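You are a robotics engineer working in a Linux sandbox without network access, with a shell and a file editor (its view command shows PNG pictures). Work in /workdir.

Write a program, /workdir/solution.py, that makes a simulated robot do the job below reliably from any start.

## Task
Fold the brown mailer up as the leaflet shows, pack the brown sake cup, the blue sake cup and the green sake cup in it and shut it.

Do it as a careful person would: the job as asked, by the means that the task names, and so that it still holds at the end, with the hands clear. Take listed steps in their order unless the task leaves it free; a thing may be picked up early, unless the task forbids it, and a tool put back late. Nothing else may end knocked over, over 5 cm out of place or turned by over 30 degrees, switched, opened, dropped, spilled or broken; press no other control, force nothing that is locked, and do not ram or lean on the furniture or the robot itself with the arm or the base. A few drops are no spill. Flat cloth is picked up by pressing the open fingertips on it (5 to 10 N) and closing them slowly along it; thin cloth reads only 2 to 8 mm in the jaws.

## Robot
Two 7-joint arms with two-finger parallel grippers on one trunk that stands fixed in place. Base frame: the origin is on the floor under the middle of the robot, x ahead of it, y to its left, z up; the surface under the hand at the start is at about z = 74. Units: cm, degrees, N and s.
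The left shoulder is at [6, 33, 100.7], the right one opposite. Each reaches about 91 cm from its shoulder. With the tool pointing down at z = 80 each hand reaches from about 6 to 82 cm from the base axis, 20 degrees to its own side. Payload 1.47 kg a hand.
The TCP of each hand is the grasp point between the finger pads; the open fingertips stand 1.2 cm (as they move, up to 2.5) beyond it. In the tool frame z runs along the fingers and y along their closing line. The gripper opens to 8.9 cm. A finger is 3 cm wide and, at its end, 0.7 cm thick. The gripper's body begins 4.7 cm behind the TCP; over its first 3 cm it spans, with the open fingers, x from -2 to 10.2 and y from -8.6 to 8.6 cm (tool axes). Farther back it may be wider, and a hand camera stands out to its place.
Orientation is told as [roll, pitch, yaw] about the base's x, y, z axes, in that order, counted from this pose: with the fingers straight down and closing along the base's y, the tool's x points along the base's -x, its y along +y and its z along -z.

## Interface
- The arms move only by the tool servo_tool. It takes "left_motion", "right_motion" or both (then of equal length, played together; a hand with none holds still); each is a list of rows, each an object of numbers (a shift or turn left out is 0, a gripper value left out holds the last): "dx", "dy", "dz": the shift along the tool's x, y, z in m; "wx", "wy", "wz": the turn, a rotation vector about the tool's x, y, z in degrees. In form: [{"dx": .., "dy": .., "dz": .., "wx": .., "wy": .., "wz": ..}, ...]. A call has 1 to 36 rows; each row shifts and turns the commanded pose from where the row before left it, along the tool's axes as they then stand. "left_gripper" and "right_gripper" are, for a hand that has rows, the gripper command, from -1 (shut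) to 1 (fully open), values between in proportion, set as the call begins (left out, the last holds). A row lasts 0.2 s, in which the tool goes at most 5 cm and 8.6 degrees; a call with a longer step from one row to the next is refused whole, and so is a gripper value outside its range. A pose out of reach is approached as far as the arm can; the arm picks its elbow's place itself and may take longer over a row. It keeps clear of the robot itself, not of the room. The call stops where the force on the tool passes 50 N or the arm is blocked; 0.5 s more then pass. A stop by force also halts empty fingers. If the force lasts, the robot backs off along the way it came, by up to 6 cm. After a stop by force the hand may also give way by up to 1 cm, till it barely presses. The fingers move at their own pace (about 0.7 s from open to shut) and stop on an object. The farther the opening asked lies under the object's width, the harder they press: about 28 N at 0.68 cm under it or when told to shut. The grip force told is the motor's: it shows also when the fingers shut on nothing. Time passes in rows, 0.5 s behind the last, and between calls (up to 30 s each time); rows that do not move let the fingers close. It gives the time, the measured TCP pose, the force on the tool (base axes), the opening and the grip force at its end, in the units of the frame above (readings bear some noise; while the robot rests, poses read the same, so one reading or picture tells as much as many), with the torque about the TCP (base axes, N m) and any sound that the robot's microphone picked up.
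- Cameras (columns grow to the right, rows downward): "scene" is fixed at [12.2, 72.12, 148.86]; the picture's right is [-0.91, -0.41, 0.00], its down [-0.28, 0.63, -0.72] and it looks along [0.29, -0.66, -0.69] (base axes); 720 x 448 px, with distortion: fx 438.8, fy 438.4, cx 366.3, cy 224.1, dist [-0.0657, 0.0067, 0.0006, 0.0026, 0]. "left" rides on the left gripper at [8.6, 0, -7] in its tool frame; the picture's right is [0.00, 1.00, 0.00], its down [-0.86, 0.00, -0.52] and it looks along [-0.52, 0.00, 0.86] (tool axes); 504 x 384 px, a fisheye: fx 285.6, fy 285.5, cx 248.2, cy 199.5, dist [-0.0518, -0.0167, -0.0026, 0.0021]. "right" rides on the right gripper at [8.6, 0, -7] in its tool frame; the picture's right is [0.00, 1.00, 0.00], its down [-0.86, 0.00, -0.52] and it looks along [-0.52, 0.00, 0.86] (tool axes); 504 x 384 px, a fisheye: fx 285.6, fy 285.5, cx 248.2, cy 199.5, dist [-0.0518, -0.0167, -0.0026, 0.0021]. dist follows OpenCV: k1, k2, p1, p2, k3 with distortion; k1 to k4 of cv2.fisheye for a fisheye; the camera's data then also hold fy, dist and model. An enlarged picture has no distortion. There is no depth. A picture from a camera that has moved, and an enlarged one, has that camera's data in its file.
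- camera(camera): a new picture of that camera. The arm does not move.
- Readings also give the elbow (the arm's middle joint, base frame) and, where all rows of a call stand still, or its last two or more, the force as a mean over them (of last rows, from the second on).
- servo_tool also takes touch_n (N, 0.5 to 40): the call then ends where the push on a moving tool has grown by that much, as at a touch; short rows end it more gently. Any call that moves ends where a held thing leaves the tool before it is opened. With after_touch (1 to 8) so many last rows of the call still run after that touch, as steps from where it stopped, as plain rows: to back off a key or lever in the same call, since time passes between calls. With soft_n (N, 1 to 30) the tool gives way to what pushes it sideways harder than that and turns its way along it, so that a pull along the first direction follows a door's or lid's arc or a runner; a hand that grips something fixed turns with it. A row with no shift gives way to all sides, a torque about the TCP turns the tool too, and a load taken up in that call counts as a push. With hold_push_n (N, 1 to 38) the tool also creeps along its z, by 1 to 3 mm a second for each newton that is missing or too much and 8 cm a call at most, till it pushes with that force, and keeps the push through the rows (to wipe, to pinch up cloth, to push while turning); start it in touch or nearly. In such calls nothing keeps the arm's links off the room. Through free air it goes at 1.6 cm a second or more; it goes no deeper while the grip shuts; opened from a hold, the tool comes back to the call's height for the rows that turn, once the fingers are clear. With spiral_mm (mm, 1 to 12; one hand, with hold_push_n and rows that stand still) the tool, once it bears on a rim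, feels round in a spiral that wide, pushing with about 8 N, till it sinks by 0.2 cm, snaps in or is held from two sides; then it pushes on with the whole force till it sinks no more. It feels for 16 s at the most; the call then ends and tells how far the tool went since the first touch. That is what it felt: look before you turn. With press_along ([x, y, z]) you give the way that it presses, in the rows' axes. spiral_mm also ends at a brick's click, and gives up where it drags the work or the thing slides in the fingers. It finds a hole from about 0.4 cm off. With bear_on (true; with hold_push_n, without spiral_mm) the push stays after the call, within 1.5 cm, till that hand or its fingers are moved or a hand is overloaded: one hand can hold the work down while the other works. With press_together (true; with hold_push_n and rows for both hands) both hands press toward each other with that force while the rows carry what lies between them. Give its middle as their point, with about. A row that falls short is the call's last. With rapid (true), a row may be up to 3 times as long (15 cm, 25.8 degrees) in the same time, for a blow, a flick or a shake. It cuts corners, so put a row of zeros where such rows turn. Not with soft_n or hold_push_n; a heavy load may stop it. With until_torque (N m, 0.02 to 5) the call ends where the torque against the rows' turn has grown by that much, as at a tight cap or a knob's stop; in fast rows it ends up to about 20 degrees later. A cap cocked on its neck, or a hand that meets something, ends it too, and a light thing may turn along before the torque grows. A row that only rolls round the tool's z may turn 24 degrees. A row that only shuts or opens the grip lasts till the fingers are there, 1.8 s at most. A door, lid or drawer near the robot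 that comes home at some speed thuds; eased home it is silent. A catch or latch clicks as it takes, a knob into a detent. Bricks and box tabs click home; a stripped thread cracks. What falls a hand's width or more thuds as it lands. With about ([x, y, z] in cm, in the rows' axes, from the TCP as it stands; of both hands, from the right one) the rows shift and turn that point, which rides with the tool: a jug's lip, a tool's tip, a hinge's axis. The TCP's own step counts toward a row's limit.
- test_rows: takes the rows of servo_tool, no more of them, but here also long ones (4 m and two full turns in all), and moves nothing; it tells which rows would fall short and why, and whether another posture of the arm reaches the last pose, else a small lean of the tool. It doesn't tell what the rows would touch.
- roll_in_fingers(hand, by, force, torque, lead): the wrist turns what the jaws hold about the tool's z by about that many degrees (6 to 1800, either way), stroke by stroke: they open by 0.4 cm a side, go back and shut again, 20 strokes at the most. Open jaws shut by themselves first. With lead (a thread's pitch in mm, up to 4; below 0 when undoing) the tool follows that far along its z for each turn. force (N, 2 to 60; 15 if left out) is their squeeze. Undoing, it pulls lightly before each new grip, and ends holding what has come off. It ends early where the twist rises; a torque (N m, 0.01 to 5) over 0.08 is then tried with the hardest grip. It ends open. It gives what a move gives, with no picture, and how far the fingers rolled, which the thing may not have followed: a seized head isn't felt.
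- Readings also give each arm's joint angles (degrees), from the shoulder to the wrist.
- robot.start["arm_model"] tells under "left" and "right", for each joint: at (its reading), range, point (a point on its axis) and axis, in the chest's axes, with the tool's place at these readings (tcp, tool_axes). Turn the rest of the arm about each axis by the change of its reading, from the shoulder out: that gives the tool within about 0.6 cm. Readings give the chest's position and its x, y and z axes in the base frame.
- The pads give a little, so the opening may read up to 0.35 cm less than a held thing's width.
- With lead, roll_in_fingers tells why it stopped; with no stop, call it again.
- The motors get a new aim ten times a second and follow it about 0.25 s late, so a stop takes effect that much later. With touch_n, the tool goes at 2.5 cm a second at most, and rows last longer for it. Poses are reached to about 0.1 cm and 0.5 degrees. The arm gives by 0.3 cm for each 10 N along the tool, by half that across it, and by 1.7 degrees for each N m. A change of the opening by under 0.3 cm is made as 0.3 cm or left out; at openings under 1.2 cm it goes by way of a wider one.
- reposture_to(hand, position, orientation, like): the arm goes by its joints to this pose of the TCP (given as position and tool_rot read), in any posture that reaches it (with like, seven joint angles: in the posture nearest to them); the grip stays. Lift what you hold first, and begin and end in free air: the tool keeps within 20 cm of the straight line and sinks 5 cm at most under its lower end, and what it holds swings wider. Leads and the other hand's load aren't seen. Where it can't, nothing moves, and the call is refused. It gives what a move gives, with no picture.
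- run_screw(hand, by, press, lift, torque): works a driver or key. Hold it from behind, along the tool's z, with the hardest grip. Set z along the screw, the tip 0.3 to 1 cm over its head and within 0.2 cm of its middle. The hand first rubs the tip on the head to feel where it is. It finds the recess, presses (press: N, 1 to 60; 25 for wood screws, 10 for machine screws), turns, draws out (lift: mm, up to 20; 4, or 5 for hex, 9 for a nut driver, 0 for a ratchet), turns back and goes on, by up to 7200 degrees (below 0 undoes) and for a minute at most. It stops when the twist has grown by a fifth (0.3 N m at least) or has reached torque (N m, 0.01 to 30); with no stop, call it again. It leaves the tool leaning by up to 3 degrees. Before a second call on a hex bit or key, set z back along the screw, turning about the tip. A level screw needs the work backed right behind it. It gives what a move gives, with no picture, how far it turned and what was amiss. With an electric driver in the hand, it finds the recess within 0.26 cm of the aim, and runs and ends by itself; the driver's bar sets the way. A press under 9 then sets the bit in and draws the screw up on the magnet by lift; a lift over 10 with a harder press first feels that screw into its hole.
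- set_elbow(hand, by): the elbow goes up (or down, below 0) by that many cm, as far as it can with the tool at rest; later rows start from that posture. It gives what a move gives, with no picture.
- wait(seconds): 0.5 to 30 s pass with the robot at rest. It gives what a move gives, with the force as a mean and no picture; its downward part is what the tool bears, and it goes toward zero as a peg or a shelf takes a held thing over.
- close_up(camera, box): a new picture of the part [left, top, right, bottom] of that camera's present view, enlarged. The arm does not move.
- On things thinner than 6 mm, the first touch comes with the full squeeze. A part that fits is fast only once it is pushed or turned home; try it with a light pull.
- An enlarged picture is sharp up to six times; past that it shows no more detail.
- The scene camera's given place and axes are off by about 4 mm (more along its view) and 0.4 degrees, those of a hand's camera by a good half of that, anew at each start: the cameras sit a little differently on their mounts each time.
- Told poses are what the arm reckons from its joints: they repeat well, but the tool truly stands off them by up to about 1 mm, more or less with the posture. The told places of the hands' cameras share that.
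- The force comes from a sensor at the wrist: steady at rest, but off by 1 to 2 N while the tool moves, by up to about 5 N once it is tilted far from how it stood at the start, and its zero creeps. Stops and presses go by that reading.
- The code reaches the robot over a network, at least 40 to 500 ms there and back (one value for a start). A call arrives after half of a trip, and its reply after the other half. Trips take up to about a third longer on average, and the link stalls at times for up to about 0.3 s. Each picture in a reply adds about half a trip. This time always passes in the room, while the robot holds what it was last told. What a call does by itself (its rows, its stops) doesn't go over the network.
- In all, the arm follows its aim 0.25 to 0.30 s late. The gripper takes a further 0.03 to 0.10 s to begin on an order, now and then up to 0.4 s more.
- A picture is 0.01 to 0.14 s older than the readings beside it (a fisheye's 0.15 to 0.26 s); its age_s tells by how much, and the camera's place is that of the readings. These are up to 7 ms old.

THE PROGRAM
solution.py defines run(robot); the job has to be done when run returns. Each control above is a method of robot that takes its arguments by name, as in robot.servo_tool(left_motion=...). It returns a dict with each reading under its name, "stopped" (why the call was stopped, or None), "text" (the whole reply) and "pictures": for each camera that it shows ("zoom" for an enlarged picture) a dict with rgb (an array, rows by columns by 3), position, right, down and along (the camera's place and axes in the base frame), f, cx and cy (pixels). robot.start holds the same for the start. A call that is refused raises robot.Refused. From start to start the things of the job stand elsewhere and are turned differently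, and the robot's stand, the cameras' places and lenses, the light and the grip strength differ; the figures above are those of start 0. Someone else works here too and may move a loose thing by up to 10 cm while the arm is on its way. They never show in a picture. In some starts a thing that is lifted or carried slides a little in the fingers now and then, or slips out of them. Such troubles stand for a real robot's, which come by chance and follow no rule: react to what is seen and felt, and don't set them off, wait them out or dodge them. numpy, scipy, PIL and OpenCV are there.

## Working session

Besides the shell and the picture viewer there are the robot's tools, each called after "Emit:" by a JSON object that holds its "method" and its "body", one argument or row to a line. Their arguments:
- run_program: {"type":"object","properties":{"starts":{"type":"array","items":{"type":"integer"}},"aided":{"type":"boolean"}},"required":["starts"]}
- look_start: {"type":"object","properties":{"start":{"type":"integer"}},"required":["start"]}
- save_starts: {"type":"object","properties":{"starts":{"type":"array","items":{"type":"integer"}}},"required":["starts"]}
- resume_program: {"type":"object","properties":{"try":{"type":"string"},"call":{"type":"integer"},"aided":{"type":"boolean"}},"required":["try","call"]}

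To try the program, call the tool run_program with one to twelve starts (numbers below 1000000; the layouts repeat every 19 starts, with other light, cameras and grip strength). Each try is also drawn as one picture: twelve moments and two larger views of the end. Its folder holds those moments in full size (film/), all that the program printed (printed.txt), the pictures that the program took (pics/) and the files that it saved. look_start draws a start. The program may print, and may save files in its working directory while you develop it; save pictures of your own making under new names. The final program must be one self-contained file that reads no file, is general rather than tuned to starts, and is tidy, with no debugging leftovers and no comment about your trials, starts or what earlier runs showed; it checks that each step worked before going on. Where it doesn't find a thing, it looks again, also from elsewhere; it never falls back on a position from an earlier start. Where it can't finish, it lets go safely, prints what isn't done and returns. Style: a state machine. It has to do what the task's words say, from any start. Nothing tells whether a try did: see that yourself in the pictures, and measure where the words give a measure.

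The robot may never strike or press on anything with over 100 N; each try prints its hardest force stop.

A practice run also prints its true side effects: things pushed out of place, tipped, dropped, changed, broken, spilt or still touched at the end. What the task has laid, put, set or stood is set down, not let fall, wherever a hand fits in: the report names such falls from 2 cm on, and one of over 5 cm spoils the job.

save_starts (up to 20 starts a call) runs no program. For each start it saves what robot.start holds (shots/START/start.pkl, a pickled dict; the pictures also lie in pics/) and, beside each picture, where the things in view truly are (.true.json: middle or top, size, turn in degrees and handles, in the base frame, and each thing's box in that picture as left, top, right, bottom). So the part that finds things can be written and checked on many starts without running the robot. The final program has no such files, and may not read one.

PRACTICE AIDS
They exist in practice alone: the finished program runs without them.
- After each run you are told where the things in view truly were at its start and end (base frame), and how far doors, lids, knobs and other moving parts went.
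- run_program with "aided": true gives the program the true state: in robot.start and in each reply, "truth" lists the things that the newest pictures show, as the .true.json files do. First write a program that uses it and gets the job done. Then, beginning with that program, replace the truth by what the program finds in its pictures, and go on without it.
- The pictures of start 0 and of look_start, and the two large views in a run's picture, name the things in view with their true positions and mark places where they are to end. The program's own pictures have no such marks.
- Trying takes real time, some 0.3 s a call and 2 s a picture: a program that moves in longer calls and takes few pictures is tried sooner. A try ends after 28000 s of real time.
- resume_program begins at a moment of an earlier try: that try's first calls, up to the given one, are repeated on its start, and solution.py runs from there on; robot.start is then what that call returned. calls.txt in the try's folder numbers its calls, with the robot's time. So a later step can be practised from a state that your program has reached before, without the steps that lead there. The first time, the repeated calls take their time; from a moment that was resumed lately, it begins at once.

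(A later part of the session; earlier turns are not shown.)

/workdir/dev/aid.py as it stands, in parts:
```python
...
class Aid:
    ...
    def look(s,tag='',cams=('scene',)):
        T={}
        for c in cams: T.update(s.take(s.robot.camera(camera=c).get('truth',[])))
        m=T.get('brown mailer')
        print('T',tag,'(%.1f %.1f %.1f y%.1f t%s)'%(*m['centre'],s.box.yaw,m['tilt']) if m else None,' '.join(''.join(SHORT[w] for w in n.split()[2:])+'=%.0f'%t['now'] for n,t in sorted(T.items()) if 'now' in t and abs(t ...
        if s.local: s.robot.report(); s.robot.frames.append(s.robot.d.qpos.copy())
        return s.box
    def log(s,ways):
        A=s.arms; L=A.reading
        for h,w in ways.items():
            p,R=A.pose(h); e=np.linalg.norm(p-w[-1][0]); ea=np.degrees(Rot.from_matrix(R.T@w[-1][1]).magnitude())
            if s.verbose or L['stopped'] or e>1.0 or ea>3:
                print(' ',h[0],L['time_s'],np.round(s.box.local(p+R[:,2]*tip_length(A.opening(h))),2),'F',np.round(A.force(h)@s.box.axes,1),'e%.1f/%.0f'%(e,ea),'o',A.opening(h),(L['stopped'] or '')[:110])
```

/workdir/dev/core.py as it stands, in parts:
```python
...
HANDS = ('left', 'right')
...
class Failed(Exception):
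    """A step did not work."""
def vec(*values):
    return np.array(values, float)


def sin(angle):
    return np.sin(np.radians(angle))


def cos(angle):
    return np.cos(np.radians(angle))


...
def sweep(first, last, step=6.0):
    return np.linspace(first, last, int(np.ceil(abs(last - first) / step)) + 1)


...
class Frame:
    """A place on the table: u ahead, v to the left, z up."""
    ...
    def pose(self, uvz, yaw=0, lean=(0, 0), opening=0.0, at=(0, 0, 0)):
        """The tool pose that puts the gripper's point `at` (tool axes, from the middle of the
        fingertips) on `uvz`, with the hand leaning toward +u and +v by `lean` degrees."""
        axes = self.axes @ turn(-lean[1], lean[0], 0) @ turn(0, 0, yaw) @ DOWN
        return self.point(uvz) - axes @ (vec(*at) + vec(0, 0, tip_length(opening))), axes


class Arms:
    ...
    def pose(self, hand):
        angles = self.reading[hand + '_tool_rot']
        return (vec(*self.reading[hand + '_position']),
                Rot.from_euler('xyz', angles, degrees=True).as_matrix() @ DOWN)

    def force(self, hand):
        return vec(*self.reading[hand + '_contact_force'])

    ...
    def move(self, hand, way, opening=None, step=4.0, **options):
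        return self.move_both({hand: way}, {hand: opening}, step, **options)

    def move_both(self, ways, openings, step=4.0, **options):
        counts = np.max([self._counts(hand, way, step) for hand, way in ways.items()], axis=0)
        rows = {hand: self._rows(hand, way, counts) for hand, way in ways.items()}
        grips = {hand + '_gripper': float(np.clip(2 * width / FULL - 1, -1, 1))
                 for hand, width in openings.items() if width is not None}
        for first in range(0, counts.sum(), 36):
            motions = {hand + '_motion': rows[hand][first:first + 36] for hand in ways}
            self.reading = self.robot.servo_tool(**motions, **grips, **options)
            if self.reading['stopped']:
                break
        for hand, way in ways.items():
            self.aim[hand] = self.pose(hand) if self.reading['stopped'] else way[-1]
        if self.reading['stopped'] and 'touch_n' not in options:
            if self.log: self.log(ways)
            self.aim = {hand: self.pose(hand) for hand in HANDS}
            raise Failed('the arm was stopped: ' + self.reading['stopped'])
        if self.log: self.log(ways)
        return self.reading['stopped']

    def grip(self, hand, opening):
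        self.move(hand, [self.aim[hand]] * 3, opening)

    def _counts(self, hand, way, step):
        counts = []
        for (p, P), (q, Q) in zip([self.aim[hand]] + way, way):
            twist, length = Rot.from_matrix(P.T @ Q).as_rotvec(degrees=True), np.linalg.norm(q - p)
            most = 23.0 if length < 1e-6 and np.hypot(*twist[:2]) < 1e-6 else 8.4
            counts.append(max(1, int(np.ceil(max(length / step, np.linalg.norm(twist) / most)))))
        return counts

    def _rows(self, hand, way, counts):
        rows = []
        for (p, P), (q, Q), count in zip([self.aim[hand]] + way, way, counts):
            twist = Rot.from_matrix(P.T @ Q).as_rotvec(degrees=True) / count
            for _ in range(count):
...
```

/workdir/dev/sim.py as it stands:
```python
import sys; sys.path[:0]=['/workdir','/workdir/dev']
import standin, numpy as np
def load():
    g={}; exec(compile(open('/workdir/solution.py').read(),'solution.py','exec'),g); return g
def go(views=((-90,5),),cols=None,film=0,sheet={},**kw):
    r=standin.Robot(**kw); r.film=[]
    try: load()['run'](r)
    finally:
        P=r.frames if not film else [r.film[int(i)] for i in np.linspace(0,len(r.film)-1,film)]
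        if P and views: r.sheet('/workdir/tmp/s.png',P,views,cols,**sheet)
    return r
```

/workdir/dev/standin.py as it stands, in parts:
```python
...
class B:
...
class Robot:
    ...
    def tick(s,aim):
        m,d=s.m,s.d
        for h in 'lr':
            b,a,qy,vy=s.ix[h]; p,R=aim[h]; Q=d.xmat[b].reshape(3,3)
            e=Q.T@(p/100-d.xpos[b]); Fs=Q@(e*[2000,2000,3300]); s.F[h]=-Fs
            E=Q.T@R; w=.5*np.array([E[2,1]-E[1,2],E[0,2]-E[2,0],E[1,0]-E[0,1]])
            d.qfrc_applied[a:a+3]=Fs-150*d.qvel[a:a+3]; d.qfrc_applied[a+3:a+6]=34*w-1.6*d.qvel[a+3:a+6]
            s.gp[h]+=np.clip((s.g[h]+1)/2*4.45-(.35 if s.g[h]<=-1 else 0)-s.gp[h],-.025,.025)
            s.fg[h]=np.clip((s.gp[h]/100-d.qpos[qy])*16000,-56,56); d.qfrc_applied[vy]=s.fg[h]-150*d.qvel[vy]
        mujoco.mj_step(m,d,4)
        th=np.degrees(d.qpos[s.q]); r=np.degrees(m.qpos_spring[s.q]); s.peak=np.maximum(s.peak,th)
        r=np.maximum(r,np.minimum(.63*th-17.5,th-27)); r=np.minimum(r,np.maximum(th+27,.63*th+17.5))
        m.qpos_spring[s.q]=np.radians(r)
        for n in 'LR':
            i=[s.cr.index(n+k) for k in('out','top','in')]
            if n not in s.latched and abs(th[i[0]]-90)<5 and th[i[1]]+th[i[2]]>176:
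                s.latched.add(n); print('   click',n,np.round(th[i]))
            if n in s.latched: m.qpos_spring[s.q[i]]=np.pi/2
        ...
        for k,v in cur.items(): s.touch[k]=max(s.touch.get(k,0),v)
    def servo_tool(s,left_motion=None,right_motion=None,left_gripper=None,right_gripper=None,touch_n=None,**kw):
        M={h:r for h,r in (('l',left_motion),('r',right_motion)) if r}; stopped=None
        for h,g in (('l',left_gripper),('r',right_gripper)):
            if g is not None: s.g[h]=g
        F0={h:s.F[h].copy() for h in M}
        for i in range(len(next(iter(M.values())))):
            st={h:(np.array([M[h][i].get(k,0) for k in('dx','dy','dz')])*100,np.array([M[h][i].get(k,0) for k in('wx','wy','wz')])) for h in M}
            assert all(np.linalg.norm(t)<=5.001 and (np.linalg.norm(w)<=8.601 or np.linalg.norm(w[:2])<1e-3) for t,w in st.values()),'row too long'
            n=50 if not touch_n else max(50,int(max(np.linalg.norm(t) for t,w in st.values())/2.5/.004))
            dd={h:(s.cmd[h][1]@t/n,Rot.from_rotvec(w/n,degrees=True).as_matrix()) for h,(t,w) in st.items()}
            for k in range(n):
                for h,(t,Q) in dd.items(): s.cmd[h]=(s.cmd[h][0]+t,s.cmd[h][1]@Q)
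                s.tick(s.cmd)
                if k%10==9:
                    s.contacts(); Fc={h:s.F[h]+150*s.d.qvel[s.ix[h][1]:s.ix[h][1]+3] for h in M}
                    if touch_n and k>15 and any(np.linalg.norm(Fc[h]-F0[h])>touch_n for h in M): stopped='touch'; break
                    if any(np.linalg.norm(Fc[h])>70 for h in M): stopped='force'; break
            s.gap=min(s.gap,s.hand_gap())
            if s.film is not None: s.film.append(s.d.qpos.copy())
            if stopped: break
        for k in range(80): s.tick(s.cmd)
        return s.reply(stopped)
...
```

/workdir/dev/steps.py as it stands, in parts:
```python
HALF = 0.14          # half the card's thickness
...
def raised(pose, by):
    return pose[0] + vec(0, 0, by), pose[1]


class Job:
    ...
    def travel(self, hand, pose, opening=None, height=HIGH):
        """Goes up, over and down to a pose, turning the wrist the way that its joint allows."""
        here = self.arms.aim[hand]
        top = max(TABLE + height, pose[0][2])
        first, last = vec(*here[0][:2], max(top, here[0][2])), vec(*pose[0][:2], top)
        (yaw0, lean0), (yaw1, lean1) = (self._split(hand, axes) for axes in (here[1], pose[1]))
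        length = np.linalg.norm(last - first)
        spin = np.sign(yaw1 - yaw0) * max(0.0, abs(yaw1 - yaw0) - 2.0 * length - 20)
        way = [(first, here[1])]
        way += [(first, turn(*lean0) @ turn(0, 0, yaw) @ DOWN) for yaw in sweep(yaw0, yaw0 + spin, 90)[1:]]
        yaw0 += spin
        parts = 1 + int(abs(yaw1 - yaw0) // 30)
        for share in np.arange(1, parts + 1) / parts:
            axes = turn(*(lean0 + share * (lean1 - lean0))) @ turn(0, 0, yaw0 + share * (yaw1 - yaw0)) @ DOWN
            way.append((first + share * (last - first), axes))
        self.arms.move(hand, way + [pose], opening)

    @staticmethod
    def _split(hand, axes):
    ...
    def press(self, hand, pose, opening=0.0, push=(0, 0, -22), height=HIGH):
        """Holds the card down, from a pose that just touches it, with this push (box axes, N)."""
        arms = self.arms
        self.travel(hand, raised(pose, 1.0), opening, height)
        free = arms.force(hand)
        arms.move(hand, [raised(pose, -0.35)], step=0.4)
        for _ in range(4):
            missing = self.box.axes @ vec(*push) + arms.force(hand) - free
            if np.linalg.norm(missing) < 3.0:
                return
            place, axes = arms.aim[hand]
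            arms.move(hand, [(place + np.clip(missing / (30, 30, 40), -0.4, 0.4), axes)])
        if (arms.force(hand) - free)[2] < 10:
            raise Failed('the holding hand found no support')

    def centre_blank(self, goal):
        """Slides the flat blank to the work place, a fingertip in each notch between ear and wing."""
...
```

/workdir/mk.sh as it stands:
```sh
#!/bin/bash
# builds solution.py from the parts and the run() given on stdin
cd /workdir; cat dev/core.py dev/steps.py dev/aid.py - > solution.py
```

Emit:
{"method": "run_program", "body": {
  "starts": [0],
  "aided": true
}}

```text
start 0: the program ran to its end; ended at 65 s after 41 calls; force stops 0; side effects: cup box is still touched; picture: runs/016_start0/film.png
truly, at the start (base frame, cm): brown mailer middle [34.2, 15.7, 74.1], turned -75.0 degrees; sake cup middle [47.5, -21.8, 76.8], turned -96.0 degrees; brown mailer inside top [34.6, 15.8, 74.3], turned -75.0 degrees; sake cup middle [39.0, -20.9, 76.8], turned -96.0 degrees; sake cup middle [30.6, -19.9, 76.8], turned -96.0 degrees; brown mailer right back ear middle [45.1, 6.4, 74.1], turned to 0.0 degrees (shut 90.0, open 0.0); brown mailer back wall middle [42.2, 17.8, 74.1], turned to -0.0 degrees (shut 90.0, open 0.0); brown mailer right lid wing middle [52.9, 9.3, 74.1], turned to 0.0 degrees (shut 90.0, open 0.0); brown mailer lid middle [50.1, 19.9, 74.1], turned to -0.0 degrees (shut 90.0, open 0.0); brown mailer right outer wall middle [37.6, 3.1, 74.1], turned to -0.0 degrees (shut 90.0, open 0.0); order board middle [39.0, -20.9, 74.4], turned -96.0 degrees; brown mailer right wall top middle [38.5, -0.3, 74.1], turned to -0.0 degrees (shut 90.0, open 0.0); brown mailer right inner wall middle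 [39.4, -3.5, 74.1], turned to -0.0 degrees (shut 90.0, open 0.0); brown mailer tuck flap middle [57.6, 22.0, 74.1], turned to -0.0 degrees (shut 90.0, open 0.0); brown mailer right front ear middle [29.4, 2.2, 74.1], turned to -0.0 degrees (shut 90.0, open 0.0); brown mailer front wall middle [26.2, 13.5, 74.1], turned to 0.0 degrees (shut 90.0, open 0.0)
truly, at the end (base frame, cm): brown mailer middle [36.9, 15.1, 74.1], turned -88.0 degrees; sake cup middle [47.5, -21.8, 76.8], turned -96.0 degrees; brown mailer inside top [37.3, 15.1, 74.3], turned -88.0 degrees; sake cup middle [39.0, -20.9, 76.8], turned -96.0 degrees; sake cup middle [30.6, -19.9, 76.8], turned -96.0 degrees; brown mailer back wall middle [45.2, 15.4, 74.2], turned to 0.0 degrees (shut 90.0, open 0.0); brown mailer front wall middle [28.6, 14.8, 74.2], turned to 0.1 degrees (shut 90.0, open 0.0); brown mailer left back ear middle [44.6, 27.2, 74.2], turned to 0.0 degrees (shut 90.0, open 0.0); brown mailer left front ear middle [28.3, 26.6, 74.2], turned to 0.0 degrees (shut 90.0, open 0.0); brown mailer left outer wall middle [36.4, 28.1, 74.2], turned to 0.0 degrees (shut 90.0, open 0.0); brown mailer lid middle [53.3, 15.7, 74.2], turned to -0.0 degrees (shut 90.0, open 0.0); brown mailer right back ear middle [45.4, 3.7, 74.2], turned to 0.0 degrees (shut 90.0, open 0.0); brown mailer left wall top middle [36.3, 31.6, 74.2], turned to 0.0 degrees (shut 90.0, open 0.0); brown mailer left lid wing middle [52.9, 26.7, 74.2], turned to 0.0 degrees (shut 90.0, open 0.0); brown mailer right outer wall middle [37.3, 2.1, 74.2], turned to 0.0 degrees (shut 90.0, open 0.0); brown mailer right front ear middle [29.1, 3.1, 74.2], turned to 0.0 degrees (shut 90.0, open 0.0)
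truly, parts that move: brown mailer right back ear turns from 90 (shut) to 0 (open) degrees: 0 at the start, 0 to 0 on the way, 0 at the end; brown mailer back wall turns from 90 (shut) to 0 (open) degrees: -0 at the start, -0 to -0 on the way, 0 at the end; brown mailer right lid wing turns from 90 (shut) to 0 (open) degrees: 0 at the start, 0 to 0 on the way, 0 at the end; brown mailer lid turns from 90 (shut) to 0 (open) degrees: -0 at the start, -0 to -0 on the way, -0 at the end; brown mailer right outer wall turns from 90 (shut) to 0 (open) degrees: -0 at the start, -0 to -0 on the way, 0 at the end; brown mailer right wall top turns from 90 (shut) to 0 (open) degrees: -0 at the start, -0 to -0 on the way, 0 at the end; brown mailer right inner wall turns from 90 (shut) to 0 (open) degrees: -0 at the start, -0 to -0 on the way, 0 at the end; brown mailer tuck flap turns from 90 (shut) to 0 (open) degrees: -0 at the start, -0 to -0 on the way, -0 at the end
T centred (37.0 15.1 74.2 y2.0 t0) 
  r 25.1 [-14.19   3.     1.02] F [-0.1  0.2  0. ] e0.1/0 o 0.0 
  l 28.4 [-2.25  1.97  2.01] F [0.5 0.2 0.3] e0.1/0 o 8.88 
  l 29.9 [-2.32  1.94  1.02] F [-3.5  1.5 11.6] e0.3/0 o 8.92 
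  l 30.8 [-2.32  1.93  0.99] F [-4.5  2.6 20.9] e0.7/0 o 8.92 
  l 31.7 [-2.34  1.95  0.98] F [ 0.2  1.3 21. ] e0.9/1 o 8.92 
  l 32.5 [-2.33  1.96  0.98] F [ 0.   0.  23.3] e1.0/1 o 8.92 
  l 33.4 [-2.34  1.96  0.97] F [ 2.5  1.3 22.2] e1.1/1 o 8.92 
  r 34.9 [-13.56   2.92  -0.01] F [ 0.2 -0.2  1.2] e0.1/0 o 0.0 
  r 37.0 [-12.96   2.92  -0.01] F [-9.1 -1.3  2.2] e0.7/1 o 0.0 
  r 38.1 [-12.92   2.9    0.72] F [-7.7  0.6 -1.4] e0.7/1 o 0.0 
T 10 (37.0 15.1 74.1 y2.0 t0) f=7
  r 39.4 [-12.77   2.93   1.67] F [-4.4  0.5 -1. ] e0.8/1 o 0.0 
T 20 (37.0 15.1 74.1 y2.0 t0) 
  r 41.1 [-11.    2.9   3.6] F [-0.  -0.1  0.1] e0.1/0 o 0.0 
T 40 (37.0 15.1 74.1 y2.0 t0) 
  r 42.8 [-9.58  2.93  4.92] F [0.  0.  0.1] e0.1/0 o 0.0 
T 60 (37.0 15.1 74.1 y2.0 t0) 
  r 45.6 [-13.84   3.     4.33] F [ 0.3 -0.   0. ] e0.1/0 o 0.0 
T rel (37.0 15.1 74.1 y2.0 t0) 
  l 47.3 [3.32 2.01 1.97] F [-0.1 -0.1  0.1] e0.1/0 o 8.88 
  l 48.8 [3.32 1.96 1.03] F [-3.3  1.5 10.8] e0.3/0 o 8.92 
  l 49.6 [3.32 1.97 1.02] F [-3.6  1.6 15.9] e0.6/0 o 8.92 
  l 50.5 [3.32 1.96 1.  ] F [-2.4  0.9 17.5] e0.7/0 o 8.92 
  l 51.4 [3.32 1.96 1.  ] F [-2.3  0.9 17.4] e0.8/0 o 8.92 
  l 52.3 [3.32 1.98 1.  ] F [-1.4  0.4 19.1] e0.9/1 o 8.92 
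  r 56.4 [-6.72  2.92  4.97] F [-0.2  0.1  0.1] e0.1/0 o 0.0 
T 90 (36.9 15.1 74.1 y2.0 t0) 
  r 58.7 [-3.53  2.91  3.67] F [-0.1  0.  -0.1] e0.1/0 o 0.0 
T 130 (36.9 15.1 74.1 y2.0 t0) 
  r 60.4 [-2.37  2.93  2.19] F [0.  0.  0.3] e0.1/0 o 0.0 
T 150 (36.9 15.1 74.1 y2.0 t0) 
  r 61.7 [-1.95  2.92  1.35] F [0.2 0.1 0.3] e0.1/0 o 0.0 
T 160 (36.9 15.1 74.1 y2.0 t0) 
  r 64.4 [-8.22  2.93  4.05] F [ 0.3 -0.1  0.2] e0.1/0 o 0.0 
T rel (36.9 15.1 74.1 y2.0 t0)
```

```bash
cd /workdir && grep -n "3[3-7]\.[0-9] s" runs/016_start0/calls.txt; python3 - <<'EOF'
s=open('dev/steps.py').read()
s=s.replace("""        self.arms.move(hand, way + [pose], opening)
""","""        self.arms.move(hand, way + [pose], opening)
        self.arms.settle(hand)
""")
open('dev/steps.py','w').write(s)
s=open('dev/core.py').read()
s=s.replace("""    def grip(self""","""    def settle(self, hand):
        \"\"\"In free air: takes out what the commanded pose has strayed from its record.\"\"\"
        goal = self.aim[hand]
        for slack in (0.2, 0.5):
            place, axes = self.pose(hand)
            if np.linalg.norm(place - goal[0]) < slack and Rot.from_matrix(axes.T @ goal[1]).magnitude() < slack / 14:
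                return
            self.aim[hand] = place, axes
            self.move(hand, [goal])
        raise Failed(f'the {hand} hand does not reach its place')

    def grip(self""")
open('dev/core.py','w').write(s)
EOF
./mk.sh <<'EOF'
def run(robot):
    j=Job(robot); A=j.arms; aid=Aid(robot,A); j.box=B=aid.look('start')
    aid.verbose=True
    v=0; L=6.3; v=3
    def P(r,th,dz=0,back=0,lean=0): return B.pose((-5.15-r*cos(th)-HALF*sin(th)-back,v,HALF+r*sin(th)-HALF*cos(th)+dz),0,(lean,0),at=(-1.5,0,0))
    hold=lambda u,z: B.pose((u,2,z),180,(30,0),8.9,at=(1.5,0,0))
    A.move('right',[P(L+0.6,0,-0.06)],step=0.4)
    A.move('right',[P(L-1.0,0,-0.06)],step=0.2)
    C=('scene','right')
    for dz in (0,0.7,0.7,0.7,0.7,0.7):
        A.move('right',[raised(A.aim['right'],dz*k/5) for k in range(1,6)],hold_push_n=11,press_along=[-1,0,0]); aid.look(dz,C)
    print(A.reading['text'][:300])
    A.aim['right']=A.pose('right')
    j.travel('right',P(L,20,-1.0,2.0),height=4); aid.look('rel',C)
    j.press('left',hold(4.6,0.28),8.9,(0,0,-20),height=4)
    A.move('right',[P(L,t,-1.2) for t in sweep(20,90)],step=1); aid.look('90',C)
    for a,b in ((96,130),(135,150),(155,160)):
        A.move('right',[P(L-1.5,t,lean=-(t-90)/3.5) for t in sweep(a,b)],step=1); aid.look(b,C)
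    A.move('right',[P(L-1.5,t,lean=-20) for t in sweep(160,70,12)],step=2); aid.look('rel',C)
EOF
```

```text
13:13 33.4 s servo_tool
14:14 34.9 s servo_tool
15:15 37.0 s servo_tool
```

Emit:
{"method": "resume_program", "body": {
  "try": "016_start0",
  "call": 13,
  "aided": true
}}

```text
start 0: the program ran to its end; ended at 73 s after 46 calls; force stops 0; side effects: cup box is still touched; picture: runs/017_start0/film.png
truly, at the start (base frame, cm): brown mailer middle [34.2, 15.7, 74.1], turned -75.0 degrees; sake cup middle [47.5, -21.8, 76.8], turned -96.0 degrees; brown mailer inside top [34.6, 15.8, 74.3], turned -75.0 degrees; sake cup middle [39.0, -20.9, 76.8], turned -96.0 degrees; sake cup middle [30.6, -19.9, 76.8], turned -96.0 degrees; brown mailer right back ear middle [45.1, 6.4, 74.1], turned to 0.0 degrees (shut 90.0, open 0.0); brown mailer back wall middle [42.2, 17.8, 74.1], turned to -0.0 degrees (shut 90.0, open 0.0); brown mailer right lid wing middle [52.9, 9.3, 74.1], turned to 0.0 degrees (shut 90.0, open 0.0); brown mailer lid middle [50.1, 19.9, 74.1], turned to -0.0 degrees (shut 90.0, open 0.0); brown mailer right outer wall middle [37.6, 3.1, 74.1], turned to -0.0 degrees (shut 90.0, open 0.0); order board middle [39.0, -20.9, 74.4], turned -96.0 degrees; brown mailer right wall top middle [38.5, -0.3, 74.1], turned to -0.0 degrees (shut 90.0, open 0.0); brown mailer right inner wall middle [39.4, -3.5, 74.1], turned to -0.0 degrees (shut 90.0, open 0.0); brown mailer tuck flap middle [57.6, 22.0, 74.1], turned to -0.0 degrees (shut 90.0, open 0.0); brown mailer right front ear middle [29.4, 2.2, 74.1], turned to -0.0 degrees (shut 90.0, open 0.0); brown mailer front wall middle [26.2, 13.5, 74.1], turned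 to 0.0 degrees (shut 90.0, open 0.0)
truly, at the end (base frame, cm): brown mailer middle [36.9, 15.1, 74.1], turned -88.0 degrees; sake cup middle [47.5, -21.8, 76.8], turned -96.0 degrees; brown mailer inside top [37.3, 15.1, 74.3], turned -88.0 degrees; sake cup middle [39.0, -20.9, 76.8], turned -96.0 degrees; sake cup middle [30.6, -19.9, 76.8], turned -96.0 degrees; brown mailer back wall middle [45.2, 15.4, 74.1], turned to 0.0 degrees (shut 90.0, open 0.0); brown mailer front wall middle [28.6, 14.8, 74.3], turned to 2.1 degrees (shut 90.0, open 0.0); brown mailer left front ear middle [28.4, 26.6, 74.3], turned to 0.0 degrees (shut 90.0, open 0.0); brown mailer left back ear middle [44.7, 27.1, 74.2], turned to 0.0 degrees (shut 90.0, open 0.0); brown mailer left outer wall middle [36.5, 28.1, 74.2], turned to 0.0 degrees (shut 90.0, open 0.0); brown mailer lid middle [53.3, 15.7, 74.1], turned to -0.0 degrees (shut 90.0, open 0.0); brown mailer right back ear middle [45.5, 3.6, 74.2], turned to 0.0 degrees (shut 90.0, open 0.0); brown mailer left wall top middle [36.3, 31.6, 74.2], turned to 0.0 degrees (shut 90.0, open 0.0); brown mailer left lid wing middle [53.0, 26.7, 74.2], turned to 0.0 degrees (shut 90.0, open 0.0); brown mailer right outer wall middle [37.3, 2.1, 74.2], turned to 0.0 degrees (shut 90.0, open 0.0); brown mailer right front ear middle [29.2, 3.1, 74.3], turned to 0.0 degrees (shut 90.0, open 0.0)
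truly, parts that move: brown mailer right back ear turns from 90 (shut) to 0 (open) degrees: 0 at the start, 0 to 0 on the way, 0 at the end; brown mailer back wall turns from 90 (shut) to 0 (open) degrees: -0 at the start, -0 to -0 on the way, 0 at the end; brown mailer right lid wing turns from 90 (shut) to 0 (open) degrees: 0 at the start, 0 to 0 on the way, 0 at the end; brown mailer lid turns from 90 (shut) to 0 (open) degrees: -0 at the start, -0 to -0 on the way, -0 at the end; brown mailer right outer wall turns from 90 (shut) to 0 (open) degrees: -0 at the start, -0 to -0 on the way, 0 at the end; brown mailer right wall top turns from 90 (shut) to 0 (open) degrees: -0 at the start, -0 to -0 on the way, 0 at the end; brown mailer right inner wall turns from 90 (shut) to 0 (open) degrees: -0 at the start, -0 to -0 on the way, 0 at the end; brown mailer tuck flap turns from 90 (shut) to 0 (open) degrees: -0 at the start, -0 to -0 on the way, -0 at the end
T start (37.0 15.1 74.1 y2.0 t0) 
  r 35.1 [-13.61   3.    -0.01] F [-0.7  0.2  1.6] e0.1/0 o 0.0 
  r 37.4 [-12.97   3.01  -0.01] F [-12.2  -2.5   5.9] e1.0/1 o 0.0 
  r 39.1 [-12.97   3.01  -0.01] F [-10.9  -1.2   4.8] e1.0/1 o 0.0 
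T 0 (37.0 15.1 74.1 y2.0 t0) 
  r 41.2 [-12.95   3.01   0.39] F [-11.2   1.2  -0.7] e1.0/1 o 0.0 
T 0.7 (37.0 15.1 74.1 y2.0 t0) f=4
  r 43.4 [-12.85   3.01   1.07] F [-9.8  2.1 -1.7] e0.9/1 o 0.0 
T 0.7 (37.0 15.1 74.1 y2.0 t0) f=10
  r 45.5 [-12.72   2.97   1.73] F [-10.1   1.3  -1.7] e0.8/1 o 0.0 
T 0.7 (37.0 15.1 74.1 y2.0 t0) f=16
  r 47.6 [-11.53   2.95   2.68] F [0.1 0.1 0.2] e0.4/0 o 0.0 
T 0.7 (37.0 15.1 74.1 y2.0 t0) f=2
  r 49.7 [-9.18  2.99  3.41] F [-0.1  0.4  0.1] e2.8/0 o 0.0 
T 0.7 (37.0 15.1 74.1 y2.0 t0) f=2
time_s: 49.7
left_position: [35.16, 17.02, 76.01]
left_tool_rot: [0.1, -28.9, -178.0]
left_contact_force: [2.7, 1.4, 22.0]
left_ft_torque: [0.08, -0.23, 0.02]
left_opening: 8.92
left_finger_force: 1.7
left_joint angles: [7.9, 17.6, 13.9, 133.5, 8.9, 56.3, 17.6]
left_elbow: [19.41, 29.89, 127.11]
rig
  r 51.7 [-14.66   2.92   1.13] F [0.2 0.2 0.1] e0.1/0 o 0.0 
T rel (37.0 15.1 74.1 y2.0 t0) f=2
  l 53.6 [2.71 2.15 1.09] F [0.  1.1 1.6] e1.1/1 o 8.88 
  l 54.5 [3.19 2.02 1.98] F [ 0.8 -0.1  0. ] e0.1/0 o 8.88 
  l 56.0 [3.22 1.99 1.  ] F [-4.3  2.2 12.7] e0.3/0 o 8.92 
  l 56.9 [3.22 1.98 0.99] F [-3.9  1.6 16.5] e0.5/0 o 8.92 
  l 57.8 [3.22 1.98 0.97] F [-2.6  0.9 18.2] e0.6/0 o 8.92 
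  l 58.7 [3.21 1.99 0.97] F [-0.5  0.1 16.9] e0.7/0 o 8.92 
  l 59.5 [3.22 1.99 0.97] F [-1.6 -0.  19.8] e0.8/1 o 8.92 
  r 63.2 [-6.73  2.93  5.26] F [0.1 0.2 0.3] e0.1/0 o 0.0 
T 90 (36.9 15.1 74.1 y2.0 t0) f=2
  r 65.8 [-3.49  2.95  3.6 ] F [0.1 0.2 0.2] e0.1/0 o 0.0 
T 130 (36.9 15.1 74.1 y2.0 t0) f=2
  r 67.7 [-2.41  2.95  2.25] F [-0.2 -0.3  0.4] e0.1/0 o 0.0 
T 150 (36.9 15.1 74.1 y2.0 t0) f=2
  r 69.5 [-1.94  2.95  1.41] F [0.4 0.1 0.2] e0.1/0 o 0.0 
T 160 (36.9 15.1 74.1 y2.0 t0) f=2
  r 72.4 [-8.19  2.96  4.09] F [0.2 0.1 0.3] e0.0/0 o 0.0 
T rel (36.9 15.1 74.1 y2.0 t0) f=2
```

```bash
cd /workdir && ./mk.sh <<'EOF'
def run(robot):
    j=Job(robot); A=j.arms; aid=Aid(robot,A); j.box=B=aid.look('start')
    aid.verbose=True
    v=0; L=6.3; v=3
    def P(r,th,dz=0,back=0,lean=0): return B.pose((-5.15-r*cos(th)-HALF*sin(th)-back,v,HALF+r*sin(th)-HALF*cos(th)+dz),0,(lean,0),at=(-1.5,0,0))
    hold=lambda u,z: B.pose((u,2,z),180,(30,0),8.9,at=(1.5,0,0))
    C=('right',)
    A.move('right',[P(L+0.6,0,-0.06)],step=0.4)
    A.move('right',[P(L,0,-0.06,-1.2)],step=0.3)
    A.move('right',[P(L-0.3,t,0,-1.3) for t in sweep(3,18,3)],step=0.5); aid.look(18,C)
    A.move('right',[P(L-0.5,t,0,-1.2) for t in sweep(21,27,3)],step=0.5); aid.look(27,C)
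    A.move('right',[P(L,27,0,2.0),P(L+1.0,0,0.5),P(L+0.6,0,-0.02)],step=1); aid.look('rel',C)
    for a,b in ((3,15),(20,25),(30,40),(45,60)):
        A.move('right',[P(L,0,-0.02,-1.0)]*(a==3)+[P(L,t,-0.6*min(1,t/30),-1.0+0.5*t/60) for t in sweep(a,b,5)],step=0.5); aid.look(b,C)
    aid.verbose=False
    A.move('right',[P(L,60,-0.8,4.0)],step=0.5); aid.look('rel',C)
    j.press('left',hold(4.6,0.28),8.9,(0,0,-20),height=4)
    aid.verbose=True
    A.move('right',[P(L,20,-1.2,1)]+[P(L,t,-1.2) for t in sweep(20,90)],step=1); aid.look('90',C)
    for a,b in ((96,130),(135,150),(155,160)):
        A.move('right',[P(L-1.5,t,lean=-(t-90)/3.5) for t in sweep(a,b)],step=1); aid.look(b,C)
    A.move('right',[P(L-1.5,t,lean=-20) for t in sweep(160,70,12)],step=2); aid.look('rel',C+('scene',))
EOF
```

```text
(no output)
```

Emit:
{"method": "resume_program", "body": {
  "try": "016_start0",
  "call": 13,
  "aided": true
}}

```text
start 0: the program crashed; ended at 56 s after 20 calls; force stops 0; side effects: none; picture: runs/018_start0/film.png
truly, at the start (base frame, cm): brown mailer middle [34.2, 15.7, 74.1], turned -75.0 degrees; sake cup middle [47.5, -21.8, 76.8], turned -96.0 degrees; brown mailer inside top [34.6, 15.8, 74.3], turned -75.0 degrees; sake cup middle [39.0, -20.9, 76.8], turned -96.0 degrees; sake cup middle [30.6, -19.9, 76.8], turned -96.0 degrees; brown mailer right back ear middle [45.1, 6.4, 74.1], turned to 0.0 degrees (shut 90.0, open 0.0); brown mailer back wall middle [42.2, 17.8, 74.1], turned to -0.0 degrees (shut 90.0, open 0.0); brown mailer right lid wing middle [52.9, 9.3, 74.1], turned to 0.0 degrees (shut 90.0, open 0.0); brown mailer lid middle [50.1, 19.9, 74.1], turned to -0.0 degrees (shut 90.0, open 0.0); brown mailer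 right outer wall middle [37.6, 3.1, 74.1], turned to -0.0 degrees (shut 90.0, open 0.0); order board middle [39.0, -20.9, 74.4], turned -96.0 degrees; brown mailer right wall top middle [38.5, -0.3, 74.1], turned to -0.0 degrees (shut 90.0, open 0.0); brown mailer right inner wall middle [39.4, -3.5, 74.1], turned to -0.0 degrees (shut 90.0, open 0.0); brown mailer tuck flap middle [57.6, 22.0, 74.1], turned to -0.0 degrees (shut 90.0, open 0.0); brown mailer right front ear middle [29.4, 2.2, 74.1], turned to -0.0 degrees (shut 90.0, open 0.0); brown mailer front wall middle [26.2, 13.5, 74.1], turned to 0.0 degrees (shut 90.0, open 0.0)
truly, at the end (base frame, cm): brown mailer middle [37.5, 15.1, 74.2], turned -88.0 degrees; sake cup middle [47.5, -21.8, 76.8], turned -96.0 degrees; brown mailer inside top [37.9, 15.1, 74.3], turned -88.0 degrees; sake cup middle [39.0, -20.9, 76.8], turned -96.0 degrees; sake cup middle [30.6, -19.9, 76.8], turned -96.0 degrees; brown mailer back wall middle [45.8, 15.4, 74.2], turned to 0.0 degrees (shut 90.0, open 0.0); brown mailer front wall middle [29.2, 14.8, 74.2], turned to 1.2 degrees (shut 90.0, open 0.0); brown mailer left outer wall middle [37.1, 28.1, 74.2], turned to 0.0 degrees (shut 90.0, open 0.0); brown mailer left back ear middle [45.3, 27.1, 74.2], turned to 0.0 degrees (shut 90.0, open 0.0); brown mailer left front ear middle [29.0, 26.6, 74.2], turned to 0.0 degrees (shut 90.0, open 0.0); brown mailer left wall top middle [37.0, 31.6, 74.2], turned to 0.0 degrees (shut 90.0, open 0.0); brown mailer lid middle [53.9, 15.7, 74.2], turned to -0.0 degrees (shut 90.0, open 0.0); brown mailer right outer wall middle [37.9, 2.1, 74.2], turned to 0.1 degrees (shut 90.0, open 0.0); brown mailer right back ear middle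 [46.0, 3.6, 74.2], turned to 0.0 degrees (shut 90.0, open 0.0); brown mailer right front ear middle [29.7, 3.1, 74.2], turned to 0.0 degrees (shut 90.0, open 0.0); brown mailer left lid wing middle [53.6, 26.7, 74.2], turned to 0.0 degrees (shut 90.0, open 0.0)
truly, parts that move: brown mailer right back ear turns from 90 (shut) to 0 (open) degrees: 0 at the start, 0 to 0 on the way, 0 at the end; brown mailer back wall turns from 90 (shut) to 0 (open) degrees: -0 at the start, -0 to -0 on the way, 0 at the end; brown mailer right lid wing turns from 90 (shut) to 0 (open) degrees: 0 at the start, 0 to 0 on the way, 0 at the end; brown mailer lid turns from 90 (shut) to 0 (open) degrees: -0 at the start, -0 to -0 on the way, -0 at the end; brown mailer right outer wall turns from 90 (shut) to 0 (open) degrees: -0 at the start, -0 to 0.1 on the way, 0.1 at the end; brown mailer right wall top turns from 90 (shut) to 0 (open) degrees: -0 at the start, -0 to -0 on the way, -0 at the end; brown mailer right inner wall turns from 90 (shut) to 0 (open) degrees: -0 at the start, -0 to -0 on the way, -0 at the end; brown mailer tuck flap turns from 90 (shut) to 0 (open) degrees: -0 at the start, -0 to -0 on the way, -0 at the end
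T start (37.0 15.1 74.1 y2.0 t0) 
  r 35.1 [-13.61   3.    -0.01] F [-0.7  0.2  1.6] e0.1/0 o 0.0 
  r 37.2 [-12.97   3.     0.  ] F [-14.8  -2.9   6.3] e1.2/1 o 0.0 
  r 39.3 [-12.21   2.96   1.49] F [-12.3  -0.8  -1.4] e1.1/1 o 0.0 
T 18 (37.6 15.1 74.1 y2.0 t0) f=13
  r 40.9 [-11.26   2.96   2.55] F [ 0.1 -0.   0. ] e0.1/0 o 0.0 
T 27 (37.7 15.1 74.1 y2.0 t0) 
  r 43.5 [-14.17   3.03   0.01] F [0.2 0.1 0.2] e0.1/0 o 0.0 
T rel (37.7 15.1 74.1 y2.0 t0) 
  r 46.1 [-12.53   3.02   1.32] F [0.3 0.3 0.1] e0.1/0 o 0.0 
T 15 (37.7 15.1 74.1 y2.0 t0) 
  r 47.4 [-12.3    3.01   2.15] F [0.1 0.1 0.2] e0.0/0 o 0.0 
T 25 (37.7 15.1 74.1 y2.0 t0) 
  r 49.3 [-11.53   2.98   3.48] F [ 0.1 -0.1 -0.1] e0.1/0 o 0.0 
T 40 (37.7 15.1 74.1 y2.0 t0) 
  r 51.8 [-10.06   2.94   4.9 ] F [-0.2  0.  -0.1] e0.1/0 o 0.0 
T 60 (37.7 15.1 74.1 y2.0 t0) 
T rel (37.7 15.1 74.1 y2.0 t0) 
  l 56.0 [0.63 2.16 1.99] F [-0.1  0.3 -0.2] e2.0/1 o 8.88 stopped in row 3 (left hand): the held thing left the tool; the commanded pose is now the measured one
Traceback (most recent call last):
  File "solution.py", line 256, in run
    j.press('left',hold(4.6,0.28),8.9,(0,0,-20),height=4)
    ~~~~~~~^^^^^^^^^^^^^^^^^^^^^^^^^^^^^^^^^^^^^^^^^^^^^^
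  File "solution.py", line 191, in press
    self.travel(hand, raised(pose, 1.0), opening, height)
    ~~~~~~~~~~~^^^^^^^^^^^^^^^^^^^^^^^^^^^^^^^^^^^^^^^^^^
  File "solution.py", line 178, in travel
    self.arms.move(hand, way + [pose], opening)
    ~~~~~~~~~~~~~~^^^^^^^^^^^^^^^^^^^^^^^^^^^^^
  File "solution.py", line 82, in move
    return self.move_both({hand: way}, {hand: opening}, step, **options)
           ~~~~~~~~~~~~~~^^^^^^^^^^^^^^^^^^^^^^^^^^^^^^^^^^^^^^^^^^^^^^^
  File "solution.py", line 99, in move_both
    raise Failed('the arm was stopped: ' + self.reading['stopped'])
<run_path>.Failed: the arm was stopped: stopped in row 3 (left hand): the held thing left the tool; the commanded pose is now the measured one
```

```bash
cd /workdir && python3 - <<'EOF'
s=open('dev/core.py').read()
s=s.replace("""        if self.reading['stopped'] and 'touch_n' not in options:
            if self.log: self.log(ways)
            self.aim = {hand: self.pose(hand) for hand in HANDS}
            raise Failed('the arm was stopped: ' + self.reading['stopped'])
        if self.log: self.log(ways)
        return self.reading['stopped']
""","""        if self.log: self.log(ways)
        if 'hold_push_n' in options:
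            self.aim.update({hand: self.pose(hand) for hand in ways})
        stopped = self.reading['stopped']
        if stopped and 'left the tool' in stopped:
            if not carrying:
                return self.move_both(self._rest(ways), openings, step, **options)
        elif stopped and 'touch_n' not in options:
            self.aim = {hand: self.pose(hand) for hand in HANDS}
            raise Failed('the arm was stopped: ' + stopped)
        return stopped

    def _rest(self, ways):
        \"\"\"What is left of interrupted ways.\"\"\"
        hand, way = next(iter(ways.items()))
        places = [self.began[hand]] + [place for place, _ in way]
        here = self.aim[hand][0]
        detours = [np.linalg.norm(here - p) + np.linalg.norm(q - here) - np.linalg.norm(q - p)
                   for p, q in zip(places, places[1:])]
        return {hand: way[int(np.argmin(detours)):] for hand, way in ways.items()}
""")
s=s.replace("def move_both(self, ways, openings, step=4.0, **options):\n","def move_both(self, ways, openings, step=4.0, carrying=False, **options):\n        self.began = {hand: self.aim[hand][0] for hand in ways}\n")
open('dev/core.py','w').write(s)
s=open('dev/steps.py').read()
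s=s.replace("np.clip(missing / (30, 30, 40), -0.4, 0.4)","np.clip(missing / (14, 14, 30), -0.6, 0.6)")
s+='''
    def lift_edge(self, hand, hinge, out, length, yaw, angle=70):
        """Raises a panel that lies flat: a fingertip pushes on its free edge and carries it up by friction."""
        arms, box = self.arms, self.box
        hinge, out = vec(*hinge, 0), vec(*out, 0)
        inward = box.pose(hinge, yaw)[1].T @ box.axes @ -out
        face = np.round(inward) * (1.5, 0.7, 0)

        def at_edge(angle, back=0.0):
            return box.pose(hinge + out * (length * cos(angle) + back) + (0, 0, length * sin(angle)), yaw, at=face)

        def stroke(first, last, push):
            rises = length * (sin(sweep(first, last, 2.5)) - sin(first))
            arms.move(hand, [raised(arms.aim[hand], rise) for rise in [0, *rises]],
                      hold_push_n=push, press_along=np.round(inward).tolist())

        def carried():
            return np.linalg.norm(arms.force(hand) - free) > 1.5

        for attempt in range(5):
            self.travel(hand, raised(at_edge(0, 1.2), 0.6), 0.0, height=3)
            free = arms.force(hand)
            arms.move(hand, [raised(at_edge(0, 0.8), -0.04), raised(at_edge(0, -0.6), -0.04)], step=0.3)
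            stroke(0, 20, 13 if attempt == 0 else 11)
            if attempt > 0 and carried():
                stroke(20, 33, 10)
                if carried():
                    shift = arms.aim[hand][0] - at_edge(33)[0]
                    way = [at_edge(a, 0.5 * (a - 33) / (angle - 33)) for a in sweep(33, angle)]
                    arms.move(hand, [(place + shift, axes) for place, axes in way], step=0.6)
            done = attempt > 0 and carried()
            place, axes = arms.aim[hand]
            away = max(2.0, (at_edge(0, 1.2)[0] - place) @ box.axes @ out)
            arms.move(hand, [(place + box.axes @ out * away, axes)], step=1.5)
            if done:
                return
        raise Failed('the edge slips off the fingertip')
'''
open('dev/steps.py','w').write(s)
s=open('dev/standin.py').read()
s=s.replace("touch_n=None,**kw):","touch_n=None,hold_push_n=None,press_along=(0,0,1),**kw):")
s=s.replace("""                s.tick(s.cmd)
                if k%10==9""","""                if hold_push_n:
                    for h in M:
                        w=s.cmd[h][1]@np.array(press_along,float); s.cmd[h]=(s.cmd[h][0]+w*.004*.2*(hold_push_n+s.F[h]@w),s.cmd[h][1])
                s.tick(s.cmd)
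                if k%10==9""")
s=s.replace("e*[2000,2000,3300]","e*[1300,1500,3300]")
open('dev/standin.py','w').write(s)
EOF
./mk.sh <<'EOF'
def run(robot):
    j=Job(robot); A=j.arms; aid=Aid(robot,A); j.box=B=aid.box
    j.centre_blank(Frame(37,16,0)); B=j.box=aid.look('centred')
    L=6.3; v=3; C=('right',)
    def P(r,th,dz=0,back=0,lean=0): return B.pose((-5.15-r*cos(th)-HALF*sin(th)-back,v,HALF+r*sin(th)-HALF*cos(th)+dz),0,(lean,0),at=(-1.5,0,0))
    hold=lambda u,z: B.pose((u,2,z),180,(30,0),8.9,at=(1.5,0,0))
    j.travel('right',P(L+1.2,0,3),0,height=10)
    j.press('left',hold(0,0.28),8.9,(-6,0,-25),height=10); print(A.force('left'))
    aid.verbose=True
    j.lift_edge('right',(-5.15,3),(-1,0),6.3,0); B=j.box=aid.look('lifted',C)
    aid.verbose=False
    j.press('left',hold(4.6,0.28),8.9,(-2,0,-20),height=4)
    aid.verbose=True
    A.move('right',[P(L,25,-1.2,1)]+[P(L,t,-1.2) for t in sweep(25,90)],step=1); aid.look('90',C)
    for a,b in ((96,130),(135,150),(155,160)):
        A.move('right',[P(L-1.5,t,lean=-(t-90)/3.5) for t in sweep(a,b)],step=1); aid.look(b,C)
    A.move('right',[P(L-1.5,t,lean=-20) for t in sweep(160,70,12)],step=2); aid.look('rel',C+('scene',))
EOF
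python3 -c "
import sys; sys.path.insert(0,'dev')
import sim; sim.go(ctr=(31,19),yaw=-30,views=())" | cut -c1-150 | head -24
```

```text
T centred (37.1 16.7 74.1 y-1.5 t0) 
   touch: l.padm|table=13.5 r.padm|table=34.7 l.padp|Llidw=1.9 r.padm|Rlidw=3.2 l.padp|table=12.0 r.padp|table=7.2 l.padm|Lbe=2.0 | gap 10.0
[ 4.74404715 -0.12462376 22.71652697]
  r 30.1 [-14.15   3.     0.6 ] F [ 0. -0.  0.] e0.0/0 o -0.0 
  r 32.0 [-12.97   3.     0.01] F [-8.   0.   1.5] e0.6/0 o -0.0 
  r 34.4 [-12.59   3.01   2.21] F [-10.8   0.1   2.9] e0.2/0 o -0.0 
  r 35.1 [-13.72   3.     2.1 ] F [0.2 0.  0. ] e0.9/0 o -0.0 
  r 36.0 [-13.29   2.99   0.5 ] F [-0.  0. -0.] e0.8/0 o -0.0 
  r 36.5 [-14.14   3.     0.6 ] F [ 0.2 -0.  -0. ] e0.0/0 o -0.0 
  r 38.4 [-12.93   3.     0.  ] F [-7.5  0.   1.4] e0.6/0 o -0.0 
  r 40.8 [-12.29   3.01   2.2 ] F [-7.9  0.1  2.7] e0.1/0 o -0.0 
  r 42.7 [-11.37   3.     3.48] F [-5.2  0.1  2.8] e0.9/0 o -0.0 
  r 44.6 [-8.48  3.    5.89] F [-1.8 -0.   0.4] e0.3/0 o -0.0 
  r 45.7 [-13.73   3.     5.88] F [0.3 0.  0. ] e0.4/0 o -0.0 
T lifted (37.2 16.7 74.1 y-1.6 t0) f=33
   touch: l.padp|base=12.2 l.padm|base=12.2 r.padp|table=8.9 r.padm|table=9.7 r.padp|f=5.8 r.padm|f=6.3 | gap 2.9
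  r 52.4 [-6.57  3.    5.15] F [-2.3  0.  -0.4] e0.2/0 o -0.0 
T 90 (37.1 16.7 74.2 y-1.6 t0) f=93
   touch: l.padp|base=9.4 l.padm|base=9.4 r.padp|f=1.4 r.padm|f=1.4 | gap 5.1
  r 54.1 [-3.52  3.    3.53] F [-4.2  0.   1. ] e0.1/0 o -0.0 
T 130 (37.1 16.7 74.1 y-1.6 t0) f=132
   touch: l.padp|base=9.0 l.padm|base=9.0 r.padp|f=1.6 r.padm|f=1.7 | gap 3.8
  r 55.2 [-2.42  3.    2.19] F [-5.5  0.   3.4] e0.1/0 o -0.0 
T 150 (37.1 16.7 74.1 y-1.6 t0) f=151 Lfe=-74 Rfe=-74
```

```bash
cd /workdir && python3 - <<'EOF'
s=open('dev/steps.py').read()
s=s.replace("""            away = max(2.0, (at_edge(0, 1.2)[0] - place) @ box.axes @ out)
            arms.move(hand, [(place + box.axes @ out * away, axes)], step=1.5)
""","""            away = max(2.5, (at_edge(0, 2.2)[0] - place) @ box.axes @ out)
            arms.move(hand, [(place + box.axes @ out * away, axes)], step=1.5)
            arms.aim[hand] = arms.pose(hand)
""")
open('dev/steps.py','w').write(s)
s=open('solution.py').read()
open('dev/run.py','w').write(s[s.index('def run(robot):'):])
EOF
./mk.sh < dev/run.py
```

```text
(no output)
```

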